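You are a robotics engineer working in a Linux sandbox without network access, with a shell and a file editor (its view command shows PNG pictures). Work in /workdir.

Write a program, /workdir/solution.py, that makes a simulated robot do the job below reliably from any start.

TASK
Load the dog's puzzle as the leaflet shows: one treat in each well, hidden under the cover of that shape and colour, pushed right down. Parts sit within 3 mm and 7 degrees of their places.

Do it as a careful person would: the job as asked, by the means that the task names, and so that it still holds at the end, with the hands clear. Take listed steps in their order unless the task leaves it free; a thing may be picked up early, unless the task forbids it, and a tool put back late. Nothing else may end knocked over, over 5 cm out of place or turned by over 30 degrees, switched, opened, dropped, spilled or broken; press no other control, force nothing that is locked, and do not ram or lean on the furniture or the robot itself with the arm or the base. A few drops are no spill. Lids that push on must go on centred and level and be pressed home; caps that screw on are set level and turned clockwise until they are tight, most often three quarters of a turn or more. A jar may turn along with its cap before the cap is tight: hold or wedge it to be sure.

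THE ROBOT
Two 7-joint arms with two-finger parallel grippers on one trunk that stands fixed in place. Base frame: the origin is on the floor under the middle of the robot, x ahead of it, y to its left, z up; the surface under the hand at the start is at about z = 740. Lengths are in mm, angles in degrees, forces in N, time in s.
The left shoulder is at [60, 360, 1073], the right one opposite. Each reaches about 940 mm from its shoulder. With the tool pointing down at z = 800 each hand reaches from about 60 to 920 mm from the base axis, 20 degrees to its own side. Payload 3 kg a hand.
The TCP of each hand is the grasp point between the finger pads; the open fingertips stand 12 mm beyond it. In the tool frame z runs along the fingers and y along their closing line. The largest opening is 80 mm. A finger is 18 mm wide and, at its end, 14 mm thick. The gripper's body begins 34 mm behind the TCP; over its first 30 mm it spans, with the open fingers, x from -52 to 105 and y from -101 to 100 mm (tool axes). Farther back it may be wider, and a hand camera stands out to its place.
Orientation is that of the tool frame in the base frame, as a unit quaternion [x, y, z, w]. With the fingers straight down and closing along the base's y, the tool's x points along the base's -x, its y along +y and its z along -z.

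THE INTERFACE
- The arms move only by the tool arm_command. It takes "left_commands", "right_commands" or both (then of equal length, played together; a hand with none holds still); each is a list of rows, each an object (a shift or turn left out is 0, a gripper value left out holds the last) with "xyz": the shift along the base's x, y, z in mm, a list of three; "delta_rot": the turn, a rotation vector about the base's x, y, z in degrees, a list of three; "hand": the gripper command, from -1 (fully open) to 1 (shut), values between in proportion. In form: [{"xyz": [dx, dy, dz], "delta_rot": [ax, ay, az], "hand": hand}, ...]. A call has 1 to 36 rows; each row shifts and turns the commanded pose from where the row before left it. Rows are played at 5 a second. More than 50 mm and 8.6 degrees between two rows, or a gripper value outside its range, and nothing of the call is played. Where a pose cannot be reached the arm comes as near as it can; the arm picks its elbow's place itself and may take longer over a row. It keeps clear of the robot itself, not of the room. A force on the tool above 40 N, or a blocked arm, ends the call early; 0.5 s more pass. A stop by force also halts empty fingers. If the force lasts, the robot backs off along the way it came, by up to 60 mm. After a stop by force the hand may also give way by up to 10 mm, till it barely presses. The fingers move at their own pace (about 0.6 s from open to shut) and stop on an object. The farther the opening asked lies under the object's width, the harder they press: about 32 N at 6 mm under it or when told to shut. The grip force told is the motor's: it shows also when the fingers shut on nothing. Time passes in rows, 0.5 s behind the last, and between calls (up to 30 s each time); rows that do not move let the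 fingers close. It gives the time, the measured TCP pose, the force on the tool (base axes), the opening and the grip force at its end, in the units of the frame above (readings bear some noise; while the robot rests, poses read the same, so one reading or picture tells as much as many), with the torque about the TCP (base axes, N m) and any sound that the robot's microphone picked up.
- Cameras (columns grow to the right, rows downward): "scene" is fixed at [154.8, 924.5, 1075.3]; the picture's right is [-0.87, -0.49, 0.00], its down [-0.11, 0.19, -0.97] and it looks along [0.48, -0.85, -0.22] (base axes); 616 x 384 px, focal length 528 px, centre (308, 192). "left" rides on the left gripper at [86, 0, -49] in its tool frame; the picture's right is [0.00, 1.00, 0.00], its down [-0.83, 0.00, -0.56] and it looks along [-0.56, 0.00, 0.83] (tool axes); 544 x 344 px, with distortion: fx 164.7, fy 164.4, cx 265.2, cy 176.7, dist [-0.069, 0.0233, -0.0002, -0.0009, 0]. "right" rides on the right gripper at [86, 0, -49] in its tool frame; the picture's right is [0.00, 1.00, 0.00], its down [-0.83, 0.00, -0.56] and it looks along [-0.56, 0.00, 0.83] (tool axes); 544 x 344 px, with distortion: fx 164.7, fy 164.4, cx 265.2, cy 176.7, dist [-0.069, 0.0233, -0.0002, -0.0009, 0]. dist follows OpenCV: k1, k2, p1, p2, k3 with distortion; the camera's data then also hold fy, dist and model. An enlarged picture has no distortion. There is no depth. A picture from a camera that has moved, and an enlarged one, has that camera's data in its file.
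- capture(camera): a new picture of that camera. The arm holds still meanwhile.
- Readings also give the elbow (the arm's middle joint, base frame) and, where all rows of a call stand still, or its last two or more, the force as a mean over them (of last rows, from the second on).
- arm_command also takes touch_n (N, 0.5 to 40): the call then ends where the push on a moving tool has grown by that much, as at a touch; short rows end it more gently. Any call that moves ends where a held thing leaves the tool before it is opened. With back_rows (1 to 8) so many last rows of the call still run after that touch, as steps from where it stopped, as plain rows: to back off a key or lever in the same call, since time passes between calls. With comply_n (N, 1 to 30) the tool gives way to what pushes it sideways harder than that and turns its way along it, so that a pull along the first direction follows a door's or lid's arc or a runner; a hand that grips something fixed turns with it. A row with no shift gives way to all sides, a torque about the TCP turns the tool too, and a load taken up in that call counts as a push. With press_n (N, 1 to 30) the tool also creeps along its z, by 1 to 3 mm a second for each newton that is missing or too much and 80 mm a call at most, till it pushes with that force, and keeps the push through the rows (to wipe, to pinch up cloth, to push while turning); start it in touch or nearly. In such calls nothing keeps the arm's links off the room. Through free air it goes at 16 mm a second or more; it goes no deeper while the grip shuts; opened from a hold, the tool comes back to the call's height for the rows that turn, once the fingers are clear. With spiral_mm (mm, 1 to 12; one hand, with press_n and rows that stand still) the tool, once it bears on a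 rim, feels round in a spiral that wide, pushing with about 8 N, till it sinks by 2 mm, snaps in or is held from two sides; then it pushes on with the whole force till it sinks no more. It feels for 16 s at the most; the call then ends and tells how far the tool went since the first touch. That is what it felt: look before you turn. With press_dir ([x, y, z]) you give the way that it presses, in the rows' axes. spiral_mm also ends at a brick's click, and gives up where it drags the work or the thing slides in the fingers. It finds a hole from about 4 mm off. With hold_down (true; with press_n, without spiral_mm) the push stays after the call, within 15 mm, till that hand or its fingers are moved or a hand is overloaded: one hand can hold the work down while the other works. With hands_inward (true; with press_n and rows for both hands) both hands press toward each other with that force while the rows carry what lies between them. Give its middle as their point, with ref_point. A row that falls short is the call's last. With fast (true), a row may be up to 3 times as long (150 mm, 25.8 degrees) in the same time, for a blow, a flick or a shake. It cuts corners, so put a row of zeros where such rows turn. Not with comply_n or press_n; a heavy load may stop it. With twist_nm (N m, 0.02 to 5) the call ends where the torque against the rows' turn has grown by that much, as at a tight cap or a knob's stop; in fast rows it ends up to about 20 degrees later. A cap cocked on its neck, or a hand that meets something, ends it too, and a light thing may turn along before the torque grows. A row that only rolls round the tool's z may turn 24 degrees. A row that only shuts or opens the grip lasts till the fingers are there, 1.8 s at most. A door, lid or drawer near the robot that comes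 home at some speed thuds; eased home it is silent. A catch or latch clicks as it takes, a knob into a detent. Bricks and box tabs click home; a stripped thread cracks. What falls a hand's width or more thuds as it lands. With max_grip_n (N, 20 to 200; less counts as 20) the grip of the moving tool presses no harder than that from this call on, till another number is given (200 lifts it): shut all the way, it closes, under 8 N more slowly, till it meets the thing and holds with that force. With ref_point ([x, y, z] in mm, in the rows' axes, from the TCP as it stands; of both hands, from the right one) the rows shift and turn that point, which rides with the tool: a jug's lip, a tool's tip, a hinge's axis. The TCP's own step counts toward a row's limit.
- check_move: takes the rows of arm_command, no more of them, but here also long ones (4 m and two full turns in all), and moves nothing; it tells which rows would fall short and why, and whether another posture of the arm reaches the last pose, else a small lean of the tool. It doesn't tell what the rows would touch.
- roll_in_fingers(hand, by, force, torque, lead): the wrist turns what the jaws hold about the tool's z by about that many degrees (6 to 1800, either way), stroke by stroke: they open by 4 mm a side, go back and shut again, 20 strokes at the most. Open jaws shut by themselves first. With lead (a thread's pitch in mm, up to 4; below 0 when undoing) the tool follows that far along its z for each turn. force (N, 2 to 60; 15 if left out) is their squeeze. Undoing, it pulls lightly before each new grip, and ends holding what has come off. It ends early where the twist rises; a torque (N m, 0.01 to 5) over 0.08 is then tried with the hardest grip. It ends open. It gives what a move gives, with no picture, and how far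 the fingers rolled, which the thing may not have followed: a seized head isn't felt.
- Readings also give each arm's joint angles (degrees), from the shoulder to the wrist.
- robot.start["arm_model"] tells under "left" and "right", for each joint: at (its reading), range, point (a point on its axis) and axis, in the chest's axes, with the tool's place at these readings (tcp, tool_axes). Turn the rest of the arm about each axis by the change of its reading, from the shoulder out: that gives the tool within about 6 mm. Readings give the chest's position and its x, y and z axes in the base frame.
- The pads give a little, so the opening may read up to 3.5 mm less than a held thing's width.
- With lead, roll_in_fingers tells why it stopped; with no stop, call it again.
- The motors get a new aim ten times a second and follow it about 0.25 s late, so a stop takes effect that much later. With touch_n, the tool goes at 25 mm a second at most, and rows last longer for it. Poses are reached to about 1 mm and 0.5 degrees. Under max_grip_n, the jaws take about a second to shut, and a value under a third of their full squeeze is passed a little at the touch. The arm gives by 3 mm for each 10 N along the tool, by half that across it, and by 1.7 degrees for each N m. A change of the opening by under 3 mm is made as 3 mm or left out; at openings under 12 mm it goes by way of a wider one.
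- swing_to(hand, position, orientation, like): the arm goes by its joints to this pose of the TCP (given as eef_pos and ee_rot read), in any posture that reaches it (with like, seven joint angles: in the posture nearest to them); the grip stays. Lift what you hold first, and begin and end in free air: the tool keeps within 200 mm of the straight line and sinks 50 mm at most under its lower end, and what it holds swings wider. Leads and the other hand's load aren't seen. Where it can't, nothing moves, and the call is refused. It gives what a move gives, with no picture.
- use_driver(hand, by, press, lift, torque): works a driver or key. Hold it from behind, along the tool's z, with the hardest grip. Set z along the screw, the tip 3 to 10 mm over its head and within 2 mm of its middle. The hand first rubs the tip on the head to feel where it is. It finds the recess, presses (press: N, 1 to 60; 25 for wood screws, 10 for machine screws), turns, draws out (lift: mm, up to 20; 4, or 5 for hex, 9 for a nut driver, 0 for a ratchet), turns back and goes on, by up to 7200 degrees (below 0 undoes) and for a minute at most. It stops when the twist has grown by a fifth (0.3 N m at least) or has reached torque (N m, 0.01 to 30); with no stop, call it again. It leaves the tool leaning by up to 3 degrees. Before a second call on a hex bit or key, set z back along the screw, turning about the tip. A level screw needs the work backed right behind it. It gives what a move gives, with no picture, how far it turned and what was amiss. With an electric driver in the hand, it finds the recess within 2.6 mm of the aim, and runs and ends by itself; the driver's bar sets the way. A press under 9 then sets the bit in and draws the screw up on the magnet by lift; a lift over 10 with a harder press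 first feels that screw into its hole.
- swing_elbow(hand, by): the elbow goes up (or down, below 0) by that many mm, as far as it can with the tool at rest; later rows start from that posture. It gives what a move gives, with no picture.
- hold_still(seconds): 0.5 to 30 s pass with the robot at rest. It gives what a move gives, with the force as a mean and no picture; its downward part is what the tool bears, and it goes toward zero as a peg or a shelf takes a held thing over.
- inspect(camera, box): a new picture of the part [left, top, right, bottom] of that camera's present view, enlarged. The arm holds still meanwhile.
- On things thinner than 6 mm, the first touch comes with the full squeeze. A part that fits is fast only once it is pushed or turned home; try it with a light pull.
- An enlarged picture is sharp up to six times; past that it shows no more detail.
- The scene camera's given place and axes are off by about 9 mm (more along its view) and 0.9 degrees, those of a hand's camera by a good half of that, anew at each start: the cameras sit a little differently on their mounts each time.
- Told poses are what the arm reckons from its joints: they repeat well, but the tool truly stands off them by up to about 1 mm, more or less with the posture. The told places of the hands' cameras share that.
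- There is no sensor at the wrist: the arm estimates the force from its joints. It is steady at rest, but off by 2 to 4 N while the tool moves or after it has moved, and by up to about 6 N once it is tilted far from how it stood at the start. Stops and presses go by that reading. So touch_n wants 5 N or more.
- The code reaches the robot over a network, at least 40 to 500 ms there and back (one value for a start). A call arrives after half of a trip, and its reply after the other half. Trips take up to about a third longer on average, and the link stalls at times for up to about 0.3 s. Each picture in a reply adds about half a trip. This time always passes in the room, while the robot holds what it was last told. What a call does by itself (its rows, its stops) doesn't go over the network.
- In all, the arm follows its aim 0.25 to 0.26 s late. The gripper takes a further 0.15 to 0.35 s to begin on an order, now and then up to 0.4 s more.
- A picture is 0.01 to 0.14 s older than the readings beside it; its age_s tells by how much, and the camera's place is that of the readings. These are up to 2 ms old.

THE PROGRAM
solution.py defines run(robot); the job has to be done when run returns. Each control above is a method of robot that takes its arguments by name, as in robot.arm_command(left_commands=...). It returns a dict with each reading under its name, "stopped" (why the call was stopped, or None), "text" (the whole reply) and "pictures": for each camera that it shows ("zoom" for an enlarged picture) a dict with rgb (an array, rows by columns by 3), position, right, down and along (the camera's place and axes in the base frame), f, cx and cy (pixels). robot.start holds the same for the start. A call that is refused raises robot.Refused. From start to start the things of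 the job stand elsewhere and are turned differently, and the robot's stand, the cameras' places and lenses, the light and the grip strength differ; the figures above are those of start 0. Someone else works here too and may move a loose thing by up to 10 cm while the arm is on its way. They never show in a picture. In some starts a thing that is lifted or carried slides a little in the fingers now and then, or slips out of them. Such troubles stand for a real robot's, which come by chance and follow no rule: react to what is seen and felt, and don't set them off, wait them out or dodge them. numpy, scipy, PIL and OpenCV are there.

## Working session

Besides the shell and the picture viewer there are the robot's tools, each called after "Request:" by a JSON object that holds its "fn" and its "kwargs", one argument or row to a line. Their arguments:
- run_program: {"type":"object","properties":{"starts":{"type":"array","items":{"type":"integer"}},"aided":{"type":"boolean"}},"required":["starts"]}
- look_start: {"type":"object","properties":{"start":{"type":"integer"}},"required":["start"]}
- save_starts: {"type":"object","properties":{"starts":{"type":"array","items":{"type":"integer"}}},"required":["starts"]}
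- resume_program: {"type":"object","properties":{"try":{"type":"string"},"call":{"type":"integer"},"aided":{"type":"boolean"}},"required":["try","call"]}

Start 0 reads:
clock: 0.0
left_eef_pos: [465.8, 270.3, 1074.7]
left_ee_rot: [-0.002, 1.0, 0.001, 0.0]
left_ft_force: [0.0, 0.0, 0.0]
left_wrist_torque: [0.0, 0.0, 0.0]
left_finger_gap: 80.0
left_gripper_force: 0.1
left_joint angles: [4.8, -23.2, 7.2, 142.1, 3.1, 61.1, 10.2]
left_elbow: [9.9, 354.0, 1395.9]
right_eef_pos: [613.2, -199.3, 1030.7]
right_ee_rot: [0.0, 1.0, 0.0, 0.0]
right_ft_force: [0.0, 0.0, 0.0]
right_wrist_torque: [0.0, 0.0, 0.0]
right_finger_gap: 80.0
right_gripper_force: 0.0
right_joint angles: [10.6, 7.1, 5.7, 115.8, -0.8, 57.2, 16.7]
right_elbow: [177.1, -330.0, 1376.2]
chest position: [0.1, -0.0, 1073.0]
chest axes: [[1.0, 0.0004, 0.0], [-0.0004, 1.0, 0.0], [0.0, 0.0, 1.0]]
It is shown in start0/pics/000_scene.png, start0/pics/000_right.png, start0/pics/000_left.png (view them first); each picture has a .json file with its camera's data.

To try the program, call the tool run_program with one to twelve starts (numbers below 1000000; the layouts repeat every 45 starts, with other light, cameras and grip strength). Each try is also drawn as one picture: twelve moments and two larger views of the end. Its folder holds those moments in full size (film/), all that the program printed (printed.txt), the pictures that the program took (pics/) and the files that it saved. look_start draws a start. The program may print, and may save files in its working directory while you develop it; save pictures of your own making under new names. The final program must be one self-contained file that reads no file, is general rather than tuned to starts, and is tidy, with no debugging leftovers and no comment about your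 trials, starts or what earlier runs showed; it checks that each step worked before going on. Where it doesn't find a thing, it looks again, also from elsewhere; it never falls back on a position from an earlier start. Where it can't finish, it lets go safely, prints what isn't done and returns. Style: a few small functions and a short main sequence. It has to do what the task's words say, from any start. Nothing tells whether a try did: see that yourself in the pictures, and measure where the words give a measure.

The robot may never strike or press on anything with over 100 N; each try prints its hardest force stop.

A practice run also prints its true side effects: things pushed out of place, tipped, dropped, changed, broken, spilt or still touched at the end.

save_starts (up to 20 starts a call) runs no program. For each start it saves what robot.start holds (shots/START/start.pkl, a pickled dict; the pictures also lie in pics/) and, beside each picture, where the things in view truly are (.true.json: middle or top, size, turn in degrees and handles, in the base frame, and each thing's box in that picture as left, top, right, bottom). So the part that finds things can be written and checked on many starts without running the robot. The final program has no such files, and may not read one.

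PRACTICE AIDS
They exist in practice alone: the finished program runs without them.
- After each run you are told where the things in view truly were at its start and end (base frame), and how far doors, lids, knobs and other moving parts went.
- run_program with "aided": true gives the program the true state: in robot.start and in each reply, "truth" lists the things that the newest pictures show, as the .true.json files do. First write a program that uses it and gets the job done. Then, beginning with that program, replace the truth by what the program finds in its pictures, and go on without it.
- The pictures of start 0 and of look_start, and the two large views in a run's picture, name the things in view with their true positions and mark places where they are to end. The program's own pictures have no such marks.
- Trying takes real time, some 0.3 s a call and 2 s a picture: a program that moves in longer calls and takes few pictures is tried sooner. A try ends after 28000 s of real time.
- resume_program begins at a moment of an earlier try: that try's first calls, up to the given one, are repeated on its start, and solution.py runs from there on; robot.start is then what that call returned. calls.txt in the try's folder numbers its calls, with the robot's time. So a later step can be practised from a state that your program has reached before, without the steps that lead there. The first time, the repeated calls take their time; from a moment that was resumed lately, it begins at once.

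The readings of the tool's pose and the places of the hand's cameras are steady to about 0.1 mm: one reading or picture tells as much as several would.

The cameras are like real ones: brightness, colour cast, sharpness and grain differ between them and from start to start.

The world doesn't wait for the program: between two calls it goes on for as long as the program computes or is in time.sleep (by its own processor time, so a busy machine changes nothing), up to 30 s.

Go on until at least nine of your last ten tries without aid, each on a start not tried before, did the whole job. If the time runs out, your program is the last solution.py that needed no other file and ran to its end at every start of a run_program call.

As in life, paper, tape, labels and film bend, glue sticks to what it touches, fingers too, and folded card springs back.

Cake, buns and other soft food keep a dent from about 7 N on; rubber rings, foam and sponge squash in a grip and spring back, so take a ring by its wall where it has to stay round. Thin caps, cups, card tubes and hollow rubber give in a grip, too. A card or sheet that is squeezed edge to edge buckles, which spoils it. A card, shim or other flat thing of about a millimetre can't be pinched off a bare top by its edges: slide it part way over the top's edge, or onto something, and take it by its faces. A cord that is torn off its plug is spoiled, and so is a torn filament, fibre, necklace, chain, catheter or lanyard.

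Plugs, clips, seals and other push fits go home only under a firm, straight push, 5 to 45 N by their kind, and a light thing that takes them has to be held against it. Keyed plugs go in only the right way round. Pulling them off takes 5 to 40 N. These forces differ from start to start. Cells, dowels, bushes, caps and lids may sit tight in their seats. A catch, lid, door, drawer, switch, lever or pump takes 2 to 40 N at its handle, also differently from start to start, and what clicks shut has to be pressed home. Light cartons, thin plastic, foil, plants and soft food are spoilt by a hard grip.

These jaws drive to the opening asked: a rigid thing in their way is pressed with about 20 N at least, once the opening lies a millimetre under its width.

View /workdir/start0/pics/000_scene.png

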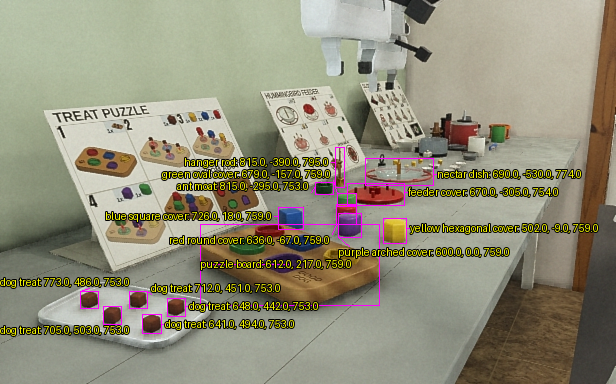

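View /workdir/start0/pics/000_right.png

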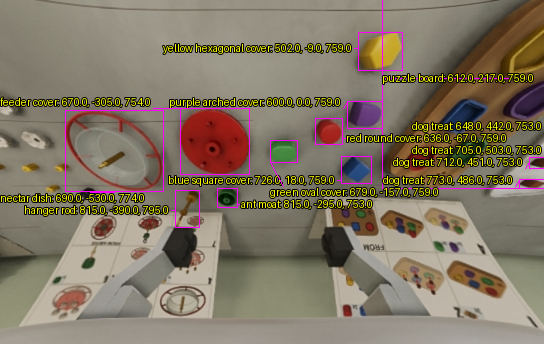

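View /workdir/start0/pics/000_left.png

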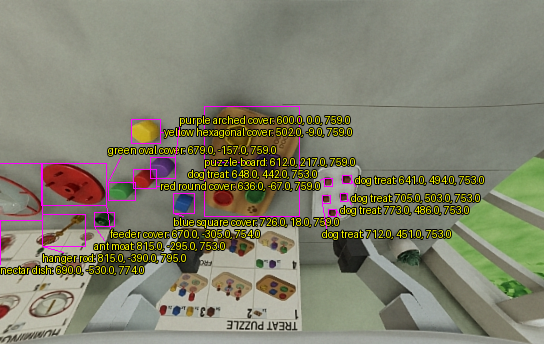

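```bash
cd /workdir; ls -laR . | head -50; cat start0/pics/*.json; nproc; python3 -c "import cv2, scipy, numpy; print(cv2.__version__, scipy.__version__, numpy.__version__)"; pip list 2>/dev/null
```

```text
.:
total 16
drwxr-xr-x  4 agent agent 4096 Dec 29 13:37 .
drwxr-xr-x 22 root  root  4096 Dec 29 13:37 ..
drwxr-xr-x  2 agent agent 4096 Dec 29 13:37 pics
drwxr-xr-x  3 agent agent 4096 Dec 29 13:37 start0

./pics:
total 8
drwxr-xr-x 2 agent agent 4096 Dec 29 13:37 .
drwxr-xr-x 4 agent agent 4096 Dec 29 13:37 ..

./start0:
total 12
drwxr-xr-x 3 agent agent 4096 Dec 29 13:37 .
drwxr-xr-x 4 agent agent 4096 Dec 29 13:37 ..
drwxr-xr-x 2 agent agent 4096 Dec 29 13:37 pics

./start0/pics:
total 932
drwxr-xr-x 2 agent agent   4096 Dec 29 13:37 .
drwxr-xr-x 3 agent agent   4096 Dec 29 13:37 ..
-rw-r--r-- 1 agent agent    271 Jan  1  1970 000_left.json
-rw-r--r-- 1 agent agent 283496 Jan  1  1970 000_left.png
-rw-r--r-- 1 agent agent    270 Jan  1  1970 000_right.json
-rw-r--r-- 1 agent agent 251752 Jan  1  1970 000_right.png
-rw-r--r-- 1 agent agent    195 Jan  1  1970 000_scene.json
-rw-r--r-- 1 agent agent 391623 Jan  1  1970 000_scene.png
{"position": [380.5, 269.2, 1123.7], "right": [-0.0031, 1.0, 0.0021], "down": [0.8271, 0.0013, 0.5619], "along": [0.5619, 0.0035, -0.8271], "f": 164.7, "cx": 265.2, "cy": 176.7, "fy": 164.4, "dist": [-0.069, 0.0233, -0.0002, -0.0009, 0], "model": "radial", "age_s": 0.11}{"position": [526.8, -199.0, 1078.9], "right": [-0.0002, 1.0, 0.0], "down": [0.8274, 0.0002, 0.5616], "along": [0.5616, 0.0001, -0.8274], "f": 164.7, "cx": 265.2, "cy": 176.7, "fy": 164.4, "dist": [-0.069, 0.0233, -0.0002, -0.0009, 0], "model": "radial", "age_s": 0.096}{"position": [154.8, 924.5, 1075.3], "right": [-0.8695, -0.494, 0.0], "down": [-0.1101, 0.1939, -0.9748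], "along": [0.4815, -0.8476, -0.223], "f": 527.5, "cx": 308.0, "cy": 192.0, "age_s": 0.095}2
4.12.0 1.16.1 2.3.5
```

Request:
{"fn": "save_starts", "kwargs": {
  "starts": [0,1,2,3,4,5,6,7,8,9,10,11,12,13,14,15,16,17,18,19]
}}

```text
shots/0: start.pkl, pics/000_scene.true.json, pics/000_right.true.json, pics/000_left.true.json
shots/1: start.pkl, pics/000_scene.true.json, pics/000_right.true.json, pics/000_left.true.json
shots/2: start.pkl, pics/000_scene.true.json, pics/000_right.true.json, pics/000_left.true.json
shots/3: start.pkl, pics/000_scene.true.json, pics/000_right.true.json, pics/000_left.true.json
shots/4: start.pkl, pics/000_scene.true.json, pics/000_right.true.json, pics/000_left.true.json
shots/5: start.pkl, pics/000_scene.true.json, pics/000_right.true.json, pics/000_left.true.json
shots/6: start.pkl, pics/000_scene.true.json, pics/000_right.true.json, pics/000_left.true.json
shots/7: start.pkl, pics/000_scene.true.json, pics/000_right.true.json, pics/000_left.true.json
shots/8: start.pkl, pics/000_scene.true.json, pics/000_right.true.json, pics/000_left.true.json
shots/9: start.pkl, pics/000_scene.true.json, pics/000_right.true.json, pics/000_left.true.json
shots/10: start.pkl, pics/000_scene.true.json, pics/000_right.true.json, pics/000_left.true.json
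shots/11: start.pkl, pics/000_scene.true.json, pics/000_right.true.json, pics/000_left.true.json
shots/12: start.pkl, pics/000_scene.true.json, pics/000_right.true.json, pics/000_left.true.json
shots/13: start.pkl, pics/000_scene.true.json, pics/000_right.true.json, pics/000_left.true.json
shots/14: start.pkl, pics/000_scene.true.json, pics/000_right.true.json, pics/000_left.true.json
shots/15: start.pkl, pics/000_scene.true.json, pics/000_right.true.json, pics/000_left.true.json
shots/16: start.pkl, pics/000_scene.true.json, pics/000_right.true.json, pics/000_left.true.json
shots/17: start.pkl, pics/000_scene.true.json, pics/000_right.true.json, pics/000_left.true.json
shots/18: start.pkl, pics/000_scene.true.json, pics/000_right.true.json, pics/000_left.true.json
shots/19: start.pkl, pics/000_scene.true.json, pics/000_right.true.json, pics/000_left.true.json
```

Request:
{"fn": "look_start", "kwargs": {
  "start": 1
}}

```text
clock: 0.0
left_eef_pos: [641.8, 219.4, 1005.0]
left_ee_rot: [-0.001, 1.0, 0.0, -0.001]
left_ft_force: [0.0, 0.0, 0.0]
left_wrist_torque: [0.0, 0.0, 0.0]
left_finger_gap: 80.2
left_gripper_force: 0.1
left_joint angles: [9.1, 12.5, 4.8, 112.4, -1.3, 55.2, 14.5]
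left_elbow: [205.1, 330.0, 1363.9]
right_eef_pos: [634.7, -225.9, 1009.7]
right_ee_rot: [0.0, 1.0, 0.0, 0.0]
right_ft_force: [0.0, 0.0, 0.0]
right_wrist_torque: [0.0, 0.0, 0.0]
right_finger_gap: 80.2
right_gripper_force: 0.0
right_joint angles: [8.7, 10.7, 4.6, 114.1, -1.0, 55.2, 13.8]
right_elbow: [196.9, -331.8, 1368.1]
chest position: [0.1, -0.0, 1073.0]
chest axes: [[1.0, 0.0004, 0.0], [-0.0004, 1.0, 0.0], [0.0, 0.0, 1.0]]
pictures: runs/002_start1/pics/000_scene.png, runs/002_start1/pics/000_right.png, runs/002_start1/pics/000_left.png
```

```bash
cd /workdir; ls shots/0 shots/0/pics; cat shots/0/pics/000_scene.true.json; echo; python3 -c "
import pickle
s=pickle.load(open('shots/0/start.pkl','rb'))
for k,v in s.items():
    if k!='pictures': print(k, v)
for k,v in s['pictures'].items(): print(k,{a:(b if a!='rgb' else b.shape) for a,b in v.items()})
"
```

```text
shots/0:
pics
start.pkl

shots/0/pics:
000_left.json
000_left.png
000_left.true.json
000_right.json
000_right.png
000_right.true.json
000_scene.json
000_scene.png
000_scene.true.json
{"time_s": 0.0, "things": [{"name": "puzzle board", "centre": [612.0, 217.0, 759.0], "size": [300.0, 190.0, 39.0], "yaw": 162.0, "tilt": 0, "foot_top_z": [740.0, 779.0], "box": [200, 224, 379, 305]}, {"name": "dog treat", "centre": [641.0, 494.0, 753.0], "size": [18.0, 18.0, 18.0], "yaw": -92.0, "tilt": 0, "foot_top_z": [744.0, 762.0], "box": [142, 314, 161, 333]}, {"name": "red round cover", "centre": [636.0, -67.0, 759.0], "size": [43.0, 43.0, 38.0], "yaw": -1.0, "tilt": 0, "foot_top_z": [740.0, 778.0], "box": [336, 204, 356, 224]}, {"name": "dog treat", "centre": [648.0, 442.0, 753.0], "size": [18.0, 18.0, 18.0], "yaw": -89.0, "tilt": 0, "foot_top_z": [744.0, 762.0], "box": [167, 298, 185, 316]}, {"name": "blue square cover",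 "centre": [726.0, 18.0, 759.0], "size": [40.0, 40.0, 38.0], "yaw": 60.0, "tilt": 0, "foot_top_z": [740.0, 778.0], "box": [278, 207, 303, 229]}, {"name": "dog treat", "centre": [705.0, 503.0, 753.0], "size": [18.0, 18.0, 18.0], "yaw": -75.0, "tilt": 0, "foot_top_z": [744.0, 762.0], "box": [103, 306, 121, 324]}, {"name": "yellow hexagonal cover", "centre": [502.0, -9.0, 759.0], "size": [48.0, 42.0, 38.0], "yaw": 42.0, "tilt": 0, "foot_top_z": [740.0, 778.0], "box": [383, 218, 406, 243]}, {"name": "dog treat", "centre": [712.0, 451.0, 753.0], "size": [18.0, 18.0, 18.0], "yaw": -80.0, "tilt": 0, "foot_top_z": [744.0, 762.0], "box": [129, 291, 147, 308]}, {"name": "green oval cover", "centre": [679.0, -157.0, 759.0], "size": [55.0, 39.0, 38.0], "yaw": 91.0, "tilt": 0, "foot_top_z": [740.0, 778.0], "box": [337, 193, 356, 206]}, {"name": "dog treat", "centre": [773.0, 486.0, 753.0], "size": [18.0, 18.0, 18.0], "yaw": -92.0, "tilt": 0, "foot_top_z": [744.0, 762.0], "box": [80, 291, 98, 308]}, {"name": "purple arched cover", "centre": [600.0, 0.0, 759.0], "size": [40.0, 44.0, 38.0], "yaw": -2.0, "tilt": 0, "foot_top_z": [740.0, 778.0], "box": [338, 213, 361, 237]}, {"name": "feeder cover", "centre": [670.0, -305.0, 754.0], "size": [149.0, 149.0, 29.0], "yaw": -90.0, "tilt": 0, "foot_top_z": [740.0, 769.0], "box": [347, 183, 404, 205]}, {"name": "ant moat", "centre": [815.0, -295.0, 753.0], "size": [50.0, 50.0, 26.0], "yaw": -90.0, "tilt": 0, "foot_top_z": [740.0, 766.0], "box": [315, 182, 333, 194]}, {"name": "hanger rod", "centre": [815.0, -390.0, 795.0], "size": [27.0, 26.0, 110.0], "yaw": 90.0, "tilt": 0, "foot_top_z": [740.0, 850.0], "box": [335, 147, 344, 187]}, {"name": "nectar dish", "centre": [690.0, -530.0, 774.0], "size": [200.0, 200.0, 68.0], "yaw": -90.0, "tilt": 0,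 "foot_top_z": [740.0, 808.0], "box": [365, 158, 433, 185]}]}
stopped None
text clock: 0.0
left_eef_pos: [465.8, 270.3, 1074.7]
left_ee_rot: [-0.002, 1.0, 0.001, 0.0]
left_ft_force: [0.0, 0.0, 0.0]
left_wrist_torque: [0.0, 0.0, 0.0]
left_finger_gap: 80.0
left_gripper_force: 0.1
left_joint angles: [4.8, -23.2, 7.2, 142.1, 3.1, 61.1, 10.2]
left_elbow: [9.9, 354.0, 1395.9]
right_eef_pos: [613.2, -199.3, 1030.7]
right_ee_rot: [0.0, 1.0, 0.0, 0.0]
right_ft_force: [0.0, 0.0, 0.0]
right_wrist_torque: [0.0, 0.0, 0.0]
right_finger_gap: 80.0
right_gripper_force: 0.0
right_joint angles: [10.6, 7.1, 5.7, 115.8, -0.8, 57.2, 16.7]
right_elbow: [177.1, -330.0, 1376.2]
chest position: [0.1, -0.0, 1073.0]
chest axes: [[1.0, 0.0004, 0.0], [-0.0004, 1.0, 0.0], [0.0, 0.0, 1.0]]
clock 0.0
left_eef_pos [465.8, 270.3, 1074.7]
left_ee_rot [-0.002, 1.0, 0.001, 0.0]
left_ft_force [0.0, 0.0, 0.0]
left_wrist_torque [0.0, 0.0, 0.0]
left_finger_gap 80.0
left_gripper_force 0.1
left_joint angles [4.8, -23.2, 7.2, 142.1, 3.1, 61.1, 10.2]
left_elbow [9.9, 354.0, 1395.9]
right_eef_pos [613.2, -199.3, 1030.7]
right_ee_rot [0.0, 1.0, 0.0, 0.0]
right_ft_force [0.0, 0.0, 0.0]
right_wrist_torque [0.0, 0.0, 0.0]
right_finger_gap 80.0
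right_gripper_force 0.0
right_joint angles [10.6, 7.1, 5.7, 115.8, -0.8, 57.2, 16.7]
right_elbow [177.1, -330.0, 1376.2]
chest position [0.1, -0.0, 1073.0]
chest axes [[1.0, 0.0004, 0.0], [-0.0004, 1.0, 0.0], [0.0, 0.0, 1.0]]
arm_model {'left': {'at': [4.84, -23.23, 7.18, 142.06, 3.1, 61.08, 10.16], 'range': [[-164.0, 164.0], [-99.0, 99.0], [-164.0, 164.0], [6.0, 174.0], [-164.0, 164.0], [-33.0, 179.0], [-209.0, 119.0]], 'point': [[60.0, 360.0, 0.0], [60.0, 360.0, 0.0], [-64.2, 370.5, 290.4], [9.9, 353.9, 322.7], [379.4, 284.8, 208.8], [379.4, 284.8, 208.8], [466.0, 269.9, 101.7]], 'axis': [[0.0, 0.0, -1.0], [0.0843, 0.9964, 0.0], [0.393, -0.0333, -0.9189], [0.1981, 0.9789, 0.0493], [-0.862, 0.1501, 0.4842], [0.1726, 0.985, 0.002], [0.0003, -0.002, 1.0]], 'slides': [False, False, False, False, False, False, False], 'tcp': [466.0, 270.1, 1.7], 'tool_axes': [[-1.0, -0.0039, 0.0003], [-0.0039, 1.0, 0.002], [-0.0003, 0.002, -1.0]]}, 'right': {'at': [10.65, 7.09, 5.69, 115.78, -0.83, 57.18, 16.72], 'range': [[-164.0, 164.0], [-99.0, 99.0], [-164.0, 164.0], [6.0, 174.0], [-164.0, 164.0], [-33.0, 179.0], [-209.0, 119.0]], 'point': [[60.0, -360.0, 0.0], [60.0, -360.0, 0.0], [98.3, -352.8, 313.6], [176.9, -329.7, 303.5], [529.0, -225.0, 164.6], [529.0, -225.0, 164.6], [613.3, -199.6, 57.6]], 'axis': [[0.0, 0.0, 1.0], [-0.1848, 0.9828, 0.0], [0.1213, 0.0228, 0.9924], [-0.2806, 0.9598, 0.0122], [0.8046, 0.2421, -0.5422], [-0.2881, 0.9576, 0.0001], [-0.0002, 0.0001, -1.0]], 'slides': [False, False, False, False, False, False, False], 'tcp': [613.3, -199.6, -42.4], 'tool_axes': [[-1.0, -0.0005, 0.0002], [-0.0005, 1.0, 0.0001], [-0.0002, 0.0001, -1.0]]}}
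scene {'position': array([ 154.8,  924.5, 1075.3]), 'right': array([-0.8695, -0.494 ,  0.    ]), 'down': array([-0.1101,  0.1939, -0.9748]), 'along': array([ 0.4815, -0.8476, -0.223 ]), 'f': 527.5, 'cx': 308.0, 'cy': 192.0, 'age_s': 0.095, 'rgb': (384, 616, 3)}
right {'position': array([ 526.8, -199. , 1078.9]), 'right': array([-2.e-04,  1.e+00,  0.e+00]), 'down': array([8.274e-01, 2.000e-04, 5.616e-01]), 'along': array([ 5.616e-01,  1.000e-04, -8.274e-01]), 'f': 164.7, 'cx': 265.2, 'cy': 176.7, 'fy': 164.4, 'dist': array([-0.069 ,  0.0233, -0.0002, -0.0009,  0.    ]), 'model': 'radial', 'age_s': 0.096, 'rgb': (344, 544, 3)}
left {'position': array([ 380.5,  269.2, 1123.7]), 'right': array([-0.0031,  1.    ,  0.0021]), 'down': array([0.8271, 0.0013, 0.5619]), 'along': array([ 0.5619,  0.0035, -0.8271]), 'f': 164.7, 'cx': 265.2, 'cy': 176.7, 'fy': 164.4, 'dist': array([-0.069 ,  0.0233, -0.0002, -0.0009,  0.    ]), 'model': 'radial', 'age_s': 0.11, 'rgb': (344, 544, 3)}
```

View /workdir/runs/002_start1/pics/000_scene.png

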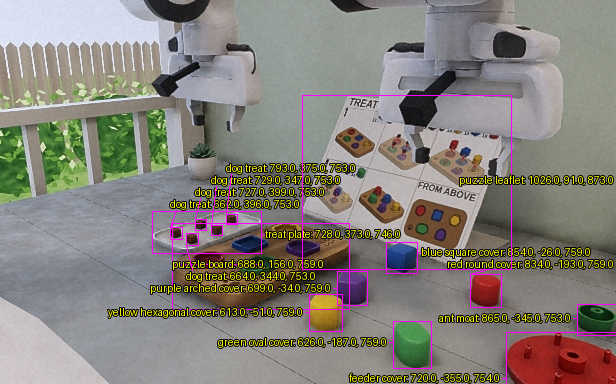

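View /workdir/runs/002_start1/pics/000_left.png

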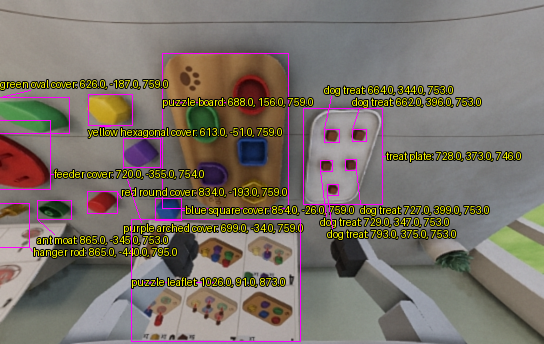

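Request:
{"fn": "save_starts", "kwargs": {
  "starts": [20,21,22,23,24,25,26,27,28,29,30,31,32,33,34,35,36,37,38,39]
}}

```text
shots/20: start.pkl, pics/000_scene.true.json, pics/000_right.true.json, pics/000_left.true.json
shots/21: start.pkl, pics/000_scene.true.json, pics/000_right.true.json, pics/000_left.true.json
shots/22: start.pkl, pics/000_scene.true.json, pics/000_right.true.json, pics/000_left.true.json
shots/23: start.pkl, pics/000_scene.true.json, pics/000_right.true.json, pics/000_left.true.json
shots/24: start.pkl, pics/000_scene.true.json, pics/000_right.true.json, pics/000_left.true.json
shots/25: start.pkl, pics/000_scene.true.json, pics/000_right.true.json, pics/000_left.true.json
shots/26: start.pkl, pics/000_scene.true.json, pics/000_right.true.json, pics/000_left.true.json
shots/27: start.pkl, pics/000_scene.true.json, pics/000_right.true.json, pics/000_left.true.json
shots/28: start.pkl, pics/000_scene.true.json, pics/000_right.true.json, pics/000_left.true.json
shots/29: start.pkl, pics/000_scene.true.json, pics/000_right.true.json, pics/000_left.true.json
shots/30: start.pkl, pics/000_scene.true.json, pics/000_right.true.json, pics/000_left.true.json
shots/31: start.pkl, pics/000_scene.true.json, pics/000_right.true.json, pics/000_left.true.json
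shots/32: start.pkl, pics/000_scene.true.json, pics/000_right.true.json, pics/000_left.true.json
shots/33: start.pkl, pics/000_scene.true.json, pics/000_right.true.json, pics/000_left.true.json
shots/34: start.pkl, pics/000_scene.true.json, pics/000_right.true.json, pics/000_left.true.json
shots/35: start.pkl, pics/000_scene.true.json, pics/000_right.true.json, pics/000_left.true.json
shots/36: start.pkl, pics/000_scene.true.json, pics/000_right.true.json, pics/000_left.true.json
shots/37: start.pkl, pics/000_scene.true.json, pics/000_right.true.json, pics/000_left.true.json
shots/38: start.pkl, pics/000_scene.true.json, pics/000_right.true.json, pics/000_left.true.json
shots/39: start.pkl, pics/000_scene.true.json, pics/000_right.true.json, pics/000_left.true.json
```

```bash
cd /workdir; mkdir -p dev; cat > dev/summ.py <<'E'
import json,glob,pickle,numpy as np
for s in range(45):
    try: st=pickle.load(open(f'shots/{s}/start.pkl','rb'))
    except: continue
    T={}
    tr=set()
    for c in ['scene','left','right']:
        for t in json.load(open(f'shots/{s}/pics/000_{c}.true.json'))['things']:
            if t['name']=='dog treat': tr.add(tuple(t['centre'])+(t['yaw'],)+tuple(t['size']))
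            else: T[t['name']]=t
    out=f'{s} L{st["left_eef_pos"]} R{st["right_eef_pos"]} cam{st["pictures"]["scene"]["position"]}\n'
    for k in sorted(T):
        t=T[k]
        if 'cover' in k and 'feeder' not in k or 'puzzle' in k or 'treat' in k:
            out+=f'   {k[:12]} {[int(x) for x in t["centre"]]} {t["yaw"]:.0f} {[int(x) for x in t["size"]]};'
    out+=f'\n    treats {len(tr)}; others: '+', '.join(k for k in T if not('cover' in k and 'feeder' not in k or 'puzzle' in k or 'treat' in k))
    print(out)
E
python3 dev/summ.py | head -70
```

```text
0 L[465.8, 270.3, 1074.7] R[613.2, -199.3, 1030.7] cam[ 154.8  924.5 1075.3]
   blue square  [726, 18, 759] 60 [40, 40, 38];   green oval c [679, -157, 759] 91 [55, 39, 38];   purple arche [600, 0, 759] -2 [40, 44, 38];   puzzle board [612, 217, 759] 162 [300, 190, 39];   red round co [636, -67, 759] -1 [43, 43, 38];   yellow hexag [502, -9, 759] 42 [48, 42, 38];
    treats 5; others: feeder cover, ant moat, hanger rod, nectar dish
1 L[641.8, 219.4, 1005.0] R[634.7, -225.9, 1009.7] cam[  87.6 -502.4 1141.5]
   blue square  [854, -26, 759] 88 [40, 40, 38];   green oval c [626, -187, 759] -121 [55, 39, 38];   purple arche [699, -34, 759] -154 [40, 44, 38];   puzzle board [688, 156, 759] -1 [300, 190, 39];   puzzle leafl [1026, 91, 873] -96 [420, 193, 265];   red round co [834, -193, 759] -139 [43, 43, 38];   treat plate [728, 373, 746] -88 [130, 220, 12];   yellow hexag [613, -51, 759] 82 [48, 42, 38];
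    treats 5; others: feeder cover, ant moat, hanger rod
2 L[550.3, 252.6, 1054.4] R[632.8, -258.6, 1033.3] cam[ 207.3 -635.7 1258. ]
   blue square  [722, -57, 759] -97 [40, 40, 38];   green oval c [452, -100, 759] -177 [55, 39, 38];   purple arche [635, -84, 759] -88 [40, 44, 38];   puzzle board [597, 182, 759] 9 [300, 190, 39];   puzzle leafl [882, 122, 873] -91 [420, 193, 265];   red round co [654, -208, 759] -138 [43, 43, 38];   treat plate [577, 425, 746] -117 [130, 220, 12];   yellow hexag [547, 2, 759] 180 [48, 42, 38];
    treats 5; others: feeder cover, ant moat, hanger rod
3 L[659.7, 162.6, 1063.8] R[501.1, -350.9, 1066.8] cam[ 258.1  735.2 1259.3]
   blue square  [725, -213, 759] -72 [40, 40, 38];   green oval c [519, -246, 759] -86 [55, 39, 38];   purple arche [703, -88, 759] -7 [40, 44, 38];   puzzle board [554, 74, 759] -8 [300, 190, 39];   puzzle leafl [976, -9, 873] -80 [420, 193, 265];   red round co [658, -156, 759] -167 [43, 43, 38];   treat plate [630, 326, 746] -75 [130, 220, 12];   yellow hexag [476, -142, 759] -148 [48, 42, 38];
    treats 5; others: feeder cover, ant moat
4 L[474.6, 254.5, 1038.7] R[545.0, -249.0, 1023.9] cam[ 146.   779.  1174.7]
   blue square  [851, -54, 759] 65 [40, 40, 38];   green oval c [662, -58, 759] 5 [55, 39, 38];   purple arche [712, 6, 759] 178 [40, 44, 38];   puzzle board [671, 195, 759] 177 [300, 190, 39];   red round co [740, -147, 759] -69 [43, 43, 38];   treat plate [653, 432, 746] -83 [130, 220, 12];   yellow hexag [584, 6, 759] 2 [48, 42, 38];
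    treats 5; others: feeder cover, ant moat, hanger rod, nectar dish
5 L[489.7, 163.5, 1007.1] R[606.5, -274.5, 1007.2] cam[  84.7  881.1 1077.5]
   blue square  [752, -70, 759] 104 [40, 40, 38];   green oval c [435, -100, 759] 82 [55, 39, 38];   purple arche [816, 11, 759] -168 [40, 44, 38];   puzzle board [664, 169, 759] -8 [300, 190, 39];   red round co [575, -224, 759] 163 [43, 43, 38];   treat plate [693, 424, 746] -92 [130, 220, 12];   yellow hexag [681, -55, 759] -30 [48, 42, 38];
    treats 5; others: feeder cover, ant moat, hanger rod, nectar dish
6 L[661.3, 155.9, 1067.9] R[459.0, -256.0, 1096.2] cam[  69.6  697.5 1281.4]
   blue square  [844, -183, 759] 79 [40, 40, 38];   green oval c [538, -153, 759] 113 [55, 39, 38];   purple arche [778, -51, 759] 38 [40, 44, 38];   puzzle board [541, 132, 759] -4 [300, 190, 39];   puzzle leafl [1029, 211, 873] -93 [420, 193, 265];   red round co [752, -172, 759] 21 [43, 43, 38];   treat plate [719, 402, 746] -94 [130, 220, 12];   yellow hexag [688, -70, 759] 126 [48, 42, 38];
    treats 5; others: feeder cover
7 L[622.5, 225.5, 1088.1] R[523.5, -257.0, 1070.1] cam[ 146.9  783.6 1391. ]
   blue square  [682, -93, 759] -80 [40, 40, 38];   green oval c [491, -233, 759] -13 [55, 39, 38];   purple arche [551, -145, 759] 69 [40, 44, 38];   puzzle board [532, 85, 759] -180 [300, 190, 39];   puzzle leafl [907, 92, 873] -96 [420, 193, 265];   red round co [665, -183, 759] 102 [43, 43, 38];   treat plate [759, 409, 746] -94 [130, 220, 12];   yellow hexag [443, -107, 759] 172 [48, 42, 38];
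    treats 5; others: feeder cover, ant moat, hanger rod
8 L[489.6, 161.3, 1046.7] R[421.2, -316.7, 992.7] cam[  69.7  647.3 1139. ]
   blue square  [780, -224, 759] -126 [40, 40, 38];   green oval c [467, -146, 759] -91 [55, 39, 38];   purple arche [675, -134, 759] 81 [40, 44, 38];   puzzle board [675, 62, 759] 176 [300, 190, 39];   red round co [616, -234, 759] -92 [43, 43, 38];   treat plate [592, 280, 746] -81 [130, 220, 12];   yellow hexag [580, -141, 759] 91 [48, 42, 38];
    treats 5; others: feeder cover
9 L[522.4, 253.8, 1063.9] R[614.7, -223.2, 1022.4] cam[ 152.3 -489.9 1228.2]
   blue square  [862, 51, 759] 143 [40, 40, 38];   green oval c [663, -37, 759] -148 [55, 39, 38];   purple arche [763, 100, 759] -112 [40, 44, 38];   puzzle board [572, 262, 759] -5 [300, 190, 39];   red round co [739, -61, 759] 168 [43, 43, 38];   treat plate [655, 521, 746] -66 [130, 220, 12];   yellow hexag [642, 85, 759] -161 [48, 42, 38];
    treats 5; others: feeder cover, ant moat, hanger rod, nectar dish
10 L[481.9, 56.8, 989.1] R[519.5, -280.7, 1000.1] cam[  54.  -734.6 1053.5]
   blue square  [697, -136, 759] -85 [40, 40, 38];   green oval c [460, -236, 759] -148 [55, 39, 38];   purple arche [762, -43, 759] 77 [40, 44, 38];   puzzle board [492, 12, 759] 175 [300, 190, 39];   red round co [661, -283, 759] -48 [43, 43, 38];   treat plate [567, 275, 746] -87 [130, 220, 12];   yellow hexag [621, -154, 759] -72 [48, 42, 38];
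    treats 5; others: feeder cover, ant moat, hanger rod, nectar dish
11 L[475.1, 216.7, 1073.6] R[473.1, -244.7, 1093.9] cam[ 544.1 1308.9 1181. ]
   blue square  [779, 3, 759] -114 [40, 40, 38];   green oval c [618, -135, 759] -1 [55, 39, 38];   purple arche [688, -26, 759] -138 [40, 44, 38];   puzzle board [708, 194, 759] -160 [300, 190, 39];   red round co [885, -87, 759] -100 [43, 43, 38];   yellow hexag [564, -63, 759] 150 [48, 42, 38];
    treats 5; others: feeder cover
12 L[615.8, 155.6, 1024.3] R[534.1, -257.3, 1070.0] cam[  37.4  781.1 1132.2]
   blue square  [745, -82, 759] 3 [40, 40, 38];   green oval c [488, -167, 759] 108 [55, 39, 38];   purple arche [670, -81, 759] 122 [40, 44, 38];   puzzle board [610, 158, 759] -168 [300, 190, 39];   puzzle leafl [934, 117, 873] -85 [420, 193, 265];   red round co [688, -196, 759] -25 [43, 43, 38];   treat plate [612, 436, 746] -79 [130, 220, 12];   yellow hexag [591, -95, 759] 9 [48, 42, 38];
    treats 5; others: feeder cover, ant moat, hanger rod
13 L[468.5, 225.8, 1005.2] R[617.2, -295.9, 1040.8] cam[ 511.9  942.6 1167.6]
   blue square  [767, -68, 759] -42 [40, 40, 38];   green oval c [383, -38, 759] -63 [55, 39, 38];   purple arche [544, -91, 759] 95 [40, 44, 38];   puzzle board [600, 133, 759] -92 [300, 190, 39];   red round co [649, -168, 759] 46 [43, 43, 38];   treat plate [563, 391, 746] -97 [130, 220, 12];   yellow hexag [352, 59, 759] -89 [48, 42, 38];
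    treats 5; others: feeder cover, ant moat, hanger rod, nectar dish
14 L[560.8, 176.7, 1092.9] R[606.8, -304.2, 1045.8] cam[ 274.4  871.  1357.1]
   blue square  [846, -82, 759] -47 [40, 40, 38];   green oval c [389, -80, 759] -126 [55, 39, 38];   purple arche [652, -66, 759] -47 [40, 44, 38];   puzzle board [564, 192, 759] 36 [300, 190, 39];   puzzle leafl [876, 208, 873] -88 [420, 193, 265];   red round co [688, -166, 759] 99 [43, 43, 38];   yellow hexag [517, -44, 759] -91 [48, 42, 38];
    treats 5; others: feeder cover, hanger rod, ant moat, nectar dish
15 L[632.3, 247.3, 1048.6] R[649.7, -204.7, 1013.6] cam[ 273.   916.9 1255. ]
   blue square  [707, -26, 759] -135 [40, 40, 38];   green oval c [442, -150, 759] -18 [55, 39, 38];   purple arche [628, -31, 759] -93 [40, 44, 38];   puzzle board [666, 174, 759] -87 [300, 190, 39];   puzzle leafl [885, 114, 873] -91 [420, 193, 265];   red round co [523, -57, 759] 10 [43, 43, 38];   treat plate [519, 451, 746] -115 [130, 220, 12];   yellow hexag [394, 26, 759] -85 [48, 42, 38];
    treats 5; others: feeder cover, ant moat, hanger rod
16 L[544.3, 267.1, 1000.6] R[606.3, -314.4, 1017.5] cam[   6.8  741.  1069.9]
   blue square  [859, -117, 759] -167 [40, 40, 38];   green oval c [764, -167, 759] -71 [55, 39, 38];   purple arche [579, 0, 759] -7 [40, 44, 38];   puzzle board [704, 203, 759] -93 [300, 190, 39];   red round co [717, -30, 759] -20 [43, 43, 38];   treat plate [755, 467, 746] -92 [130, 220, 12];   yellow hexag [535, -72, 759] -9 [48, 42, 38];
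    treats 5; others: feeder cover, nectar dish, hanger rod, ant moat
17 L[493.6, 198.1, 1069.4] R[595.2, -312.6, 1036.9] cam[ 551.4  904.3 1190.3]
   blue square  [830, -147, 759] -140 [40, 40, 38];   green oval c [500, -182, 759] 27 [55, 39, 38];   purple arche [814, -63, 759] -158 [40, 44, 38];   puzzle board [587, 96, 759] -176 [300, 190, 39];   red round co [708, -71, 759] -127 [43, 43, 38];   treat plate [724, 366, 746] -69 [130, 220, 12];   yellow hexag [576, -88, 759] -22 [48, 42, 38];
    treats 5; others: feeder cover, ant moat, hanger rod, nectar dish
18 L[575.7, 149.4, 1079.7] R[442.9, -336.7, 1084.5] cam[ 240.  -797.8 1122.4]
   blue square  [781, -161, 759] 105 [40, 40, 38];   green oval c [691, -279, 759] -178 [55, 39, 38];   purple arche [671, -192, 759] 106 [40, 44, 38];   puzzle board [630, 51, 759] 28 [300, 190, 39];   red round co [834, -272, 759] 68 [43, 43, 38];   treat plate [618, 327, 746] -99 [130, 220, 12];   yellow hexag [502, -161, 759] -72 [48, 42, 38];
    treats 5; others: feeder cover
19 L[603.9, 117.7, 1059.5] R[502.9, -300.8, 1081.8] cam[ 272.5  873.  1102.9]
   blue square  [766, -184, 759] 117 [40, 40, 38];   green oval c [504, -278, 759] 155 [55, 39, 38];   purple arche [589, -152, 759] 69 [40, 44, 38];   puzzle board [669, 101, 759] -85 [300, 190, 39];   puzzle leafl [914, 142, 873] -94 [420, 193, 265];   red round co [629, -226, 759] 158 [43, 43, 38];   treat plate [623, 384, 746] -102 [130, 220, 12];   yellow hexag [441, -54, 759] -136 [48, 42, 38];
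    treats 5; others: feeder cover, ant moat
20 L[511.6, 264.6, 1055.0] R[555.0, -231.1, 1001.0] cam[ 448.5 1013.3 1212.9]
   blue square  [756, -62, 759] 78 [40, 40, 38];   green oval c [451, -53, 759] -126 [55, 39, 38];   purple arche [609, -75, 759] -149 [40, 44, 38];   puzzle board [727, 193, 759] -83 [300, 190, 39];   red round co [813, -138, 759] -70 [43, 43, 38];   treat plate [620, 480, 746] -69 [130, 220, 12];   yellow hexag [399, 87, 759] -32 [48, 42, 38];
    treats 5; others: feeder cover, ant moat, hanger rod, nectar dish
21 L[580.0, 265.5, 1000.2] R[525.0, -178.3, 1008.2] cam[ 231.   885.1 1272.8]
   blue square  [829, 16, 759] -42 [40, 40, 38];   green oval c [641, -102, 759] 38 [55, 39, 38];   purple arche [748, 13, 759] -166 [40, 44, 38];   puzzle board [667, 238, 759] 68 [300, 190, 39];   red round co [739, -70, 759] 46 [43, 43, 38];   treat plate [728, 523, 746] -91 [130, 220, 12];   yellow hexag [537, 18, 759] 174 [48, 42, 38];
    treats 5; others: feeder cover, ant moat, hanger rod
22 L[481.3, 59.3, 1027.7] R[509.2, -341.3, 1088.9] cam[  -4.4 -630.8 1196.8]
   blue square  [741, -105, 759] 169 [40, 40, 38];   green oval c [521, -327, 759] 93 [55, 39, 38];   purple arche [713, -309, 759] -65 [40, 44, 38];   puzzle board [631, 56, 759] 3 [300, 190, 39];   red round co [706, -224, 759] 140 [43, 43, 38];   yellow hexag [563, -134, 759] 58 [48, 42, 38];
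    treats 5; others: feeder cover
23 L[652.4, 220.5, 1050.1] R[527.3, -190.6, 1012.5] cam[ 275.5 -619.9 1167.2]Exception ignored on flushing sys.stdout:
BrokenPipeError: [Errno 32] Broken pipe
```

```bash
cd /workdir; cat > dev/mont.py <<'E'
import sys,cv2,numpy as np
def mont(files,out,cols=3,scale=1.0,labels=None):
    ims=[cv2.imread(f) if isinstance(f,str) else f for f in files]
    h=max(i.shape[0] for i in ims); w=max(i.shape[1] for i in ims)
    rows=(len(ims)+cols-1)//cols
    M=np.zeros((rows*h,cols*w,3),np.uint8)
    for k,i in enumerate(ims):
        M[k//cols*h:k//cols*h+i.shape[0],k%cols*w:k%cols*w+i.shape[1]]=i
        if labels: cv2.putText(M,str(labels[k]),(k%cols*w+3,k//cols*h+15),0,0.5,(0,255,255),1)
    if scale!=1: M=cv2.resize(M,None,fx=scale,fy=scale,interpolation=cv2.INTER_AREA if scale<1 else cv2.INTER_CUBIC)
    cv2.imwrite(out,M)
if __name__=='__main__':
    mont(sys.argv[4:],sys.argv[1],int(sys.argv[2]),float(sys.argv[3]),[f.split('/')[-1] for f in sys.argv[4:]])
E
python3 -c "
import sys; sys.path.insert(0,'dev')
from mont import mont
mont([f'shots/{s}/pics/000_scene.png' for s in range(2,14)],'dev/m.png',3,0.85,list(range(2,14)))
"; python3 - <<'E'
import json,pickle,numpy as np
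R={}
for s in range(40):
    T={};tr=set()
    for c in ['scene','left','right']:
        for t in json.load(open(f'/workdir/shots/{s}/pics/000_{c}.true.json'))['things']:
            R.setdefault(t['name'],[]).append(t['centre']+t['size']+t['foot_top_z'])
for k,v in R.items():
    v=np.array(v); print(k,len(v),v.min(0),v.max(0))
E
```

```text
puzzle board 120 [461. -11. 759. 300. 190.  39. 740. 779.] [727. 262. 759. 300. 190.  39. 740. 779.]
dog treat 600 [449. 174. 753.  18.  18.  18. 744. 762.] [824. 550. 753.  18.  18.  18. 744. 762.]
red round cover 120 [ 523. -287.  759.   43.   43.   38.  740.  778.] [894.   0. 759.  43.  43.  38. 740. 778.]
blue square cover 120 [ 673. -245.  759.   40.   40.   38.  740.  778.] [909. 191. 759.  40.  40.  38. 740. 778.]
yellow hexagonal cover 120 [ 352. -218.  759.   48.   42.   38.  740.  778.] [713.  97. 759.  48.  42.  38. 740. 778.]
green oval cover 120 [ 353. -327.  759.   55.   39.   38.  740.  778.] [764. -29. 759.  55.  39.  38. 740. 778.]
purple arched cover 120 [ 544. -309.  759.   40.   44.   38.  740.  778.] [816. 100. 759.  40.  44.  38. 740. 778.]
feeder cover 120 [ 620. -455.  754.  149.  149.   29.  740.  769.] [ 720. -205.  754.  149.  149.   29.  740.  769.]
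ant moat 99 [ 765. -445.  753.   50.   50.   26.  740.  766.] [ 865. -195.  753.   50.   50.   26.  740.  766.]
hanger rod 84 [ 765. -540.  795.   27.   26.  110.  740.  850.] [ 865. -290.  795.   27.   26.  110.  740.  850.]
nectar dish 51 [ 640. -680.  774.  200.  200.   68.  740.  808.] [ 740. -430.  774.  200.  200.   68.  740.  808.]
treat plate 108 [519. 228. 746. 130. 220.  12. 740. 752.] [759. 523. 746. 130. 220.  12. 740. 752.]
puzzle leaflet 54 [ 876.   -9.  873.  420.  193.  265.  740. 1005.] [1029.  291.  873.  420.  193.  265.  740. 1005.]
```

View /workdir/dev/m.png

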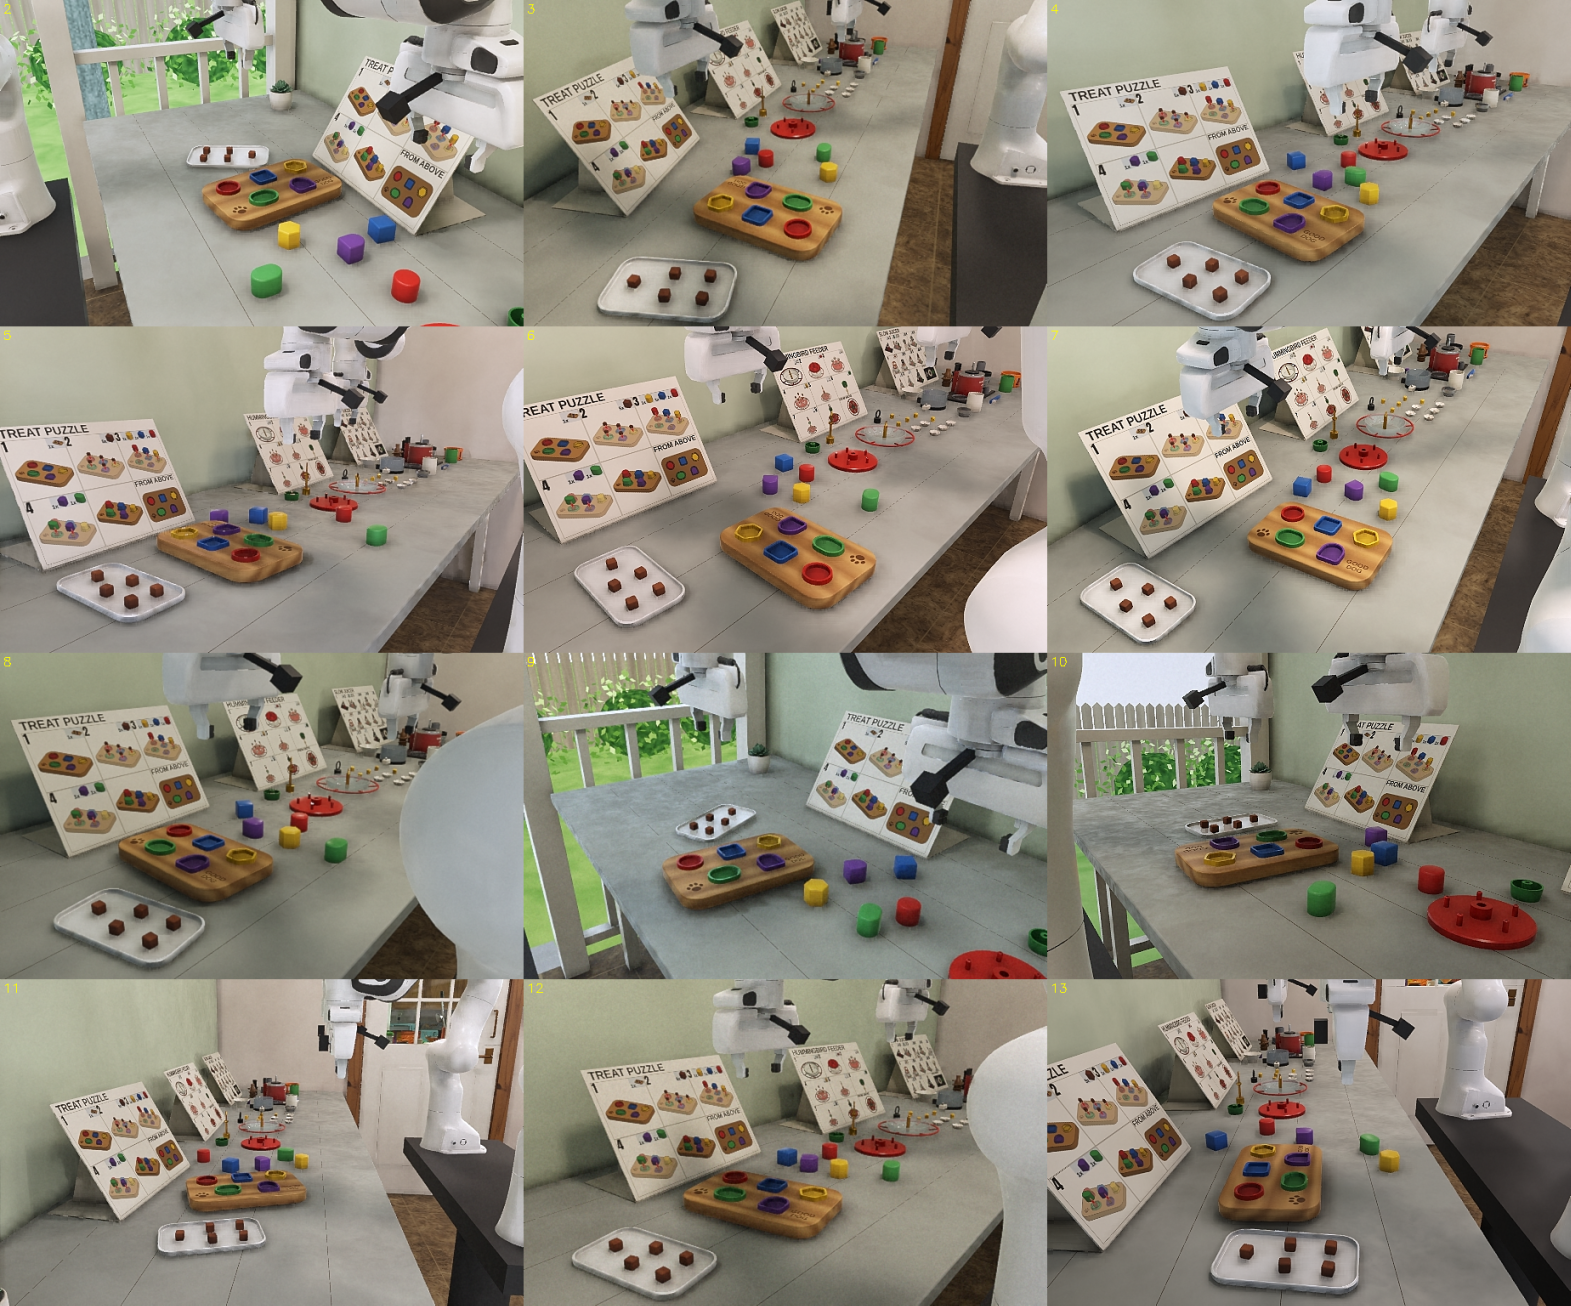

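```bash
cd /workdir; cat > solution.py <<'E'
import numpy as np
from scipy.spatial.transform import Rotation as Rot
def run(robot):
    print(robot.start.get('truth'))
    r=robot.inspect(camera='scene',box=[40,90,260,280])
    print(r['text']); print({k:(v if k!='rgb' else v.shape) for k,v in r['pictures']['zoom'].items()})
    r=robot.inspect(camera='scene',box=[130,90,260,190])
    r=robot.inspect(camera='scene',box=[70,160,260,270])
    r=robot.inspect(camera='scene',box=[195,200,415,310])
    r=robot.inspect(camera='left',box=[200,100,310,220])
    print(r['text']); print({k:(v if k!='rgb' else v.shape) for k,v in r['pictures']['zoom'].items()})
    r=robot.inspect(camera='left',box=[150,220,310,340])
    r=robot.arm_command(left_commands=[{'xyz':[25,-10,-15],'delta_rot':[0,0,0]}]*8)
    print(r['text']); print(r.keys(), r['pictures'].keys())
    r=robot.capture(camera='left')
    print(r['text'])
    r=robot.inspect(camera='left',box=[130,0,400,170])
    print(r['text']); print({k:(v if k!='rgb' else v.shape) for k,v in r['pictures']['zoom'].items()})
    r=robot.inspect(camera='left',box=[0,0,544,344])
    print(r['text']); print({k:(v if k!='rgb' else v.shape) for k,v in r['pictures']['zoom'].items()})
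E
```

```text
(no output)
```

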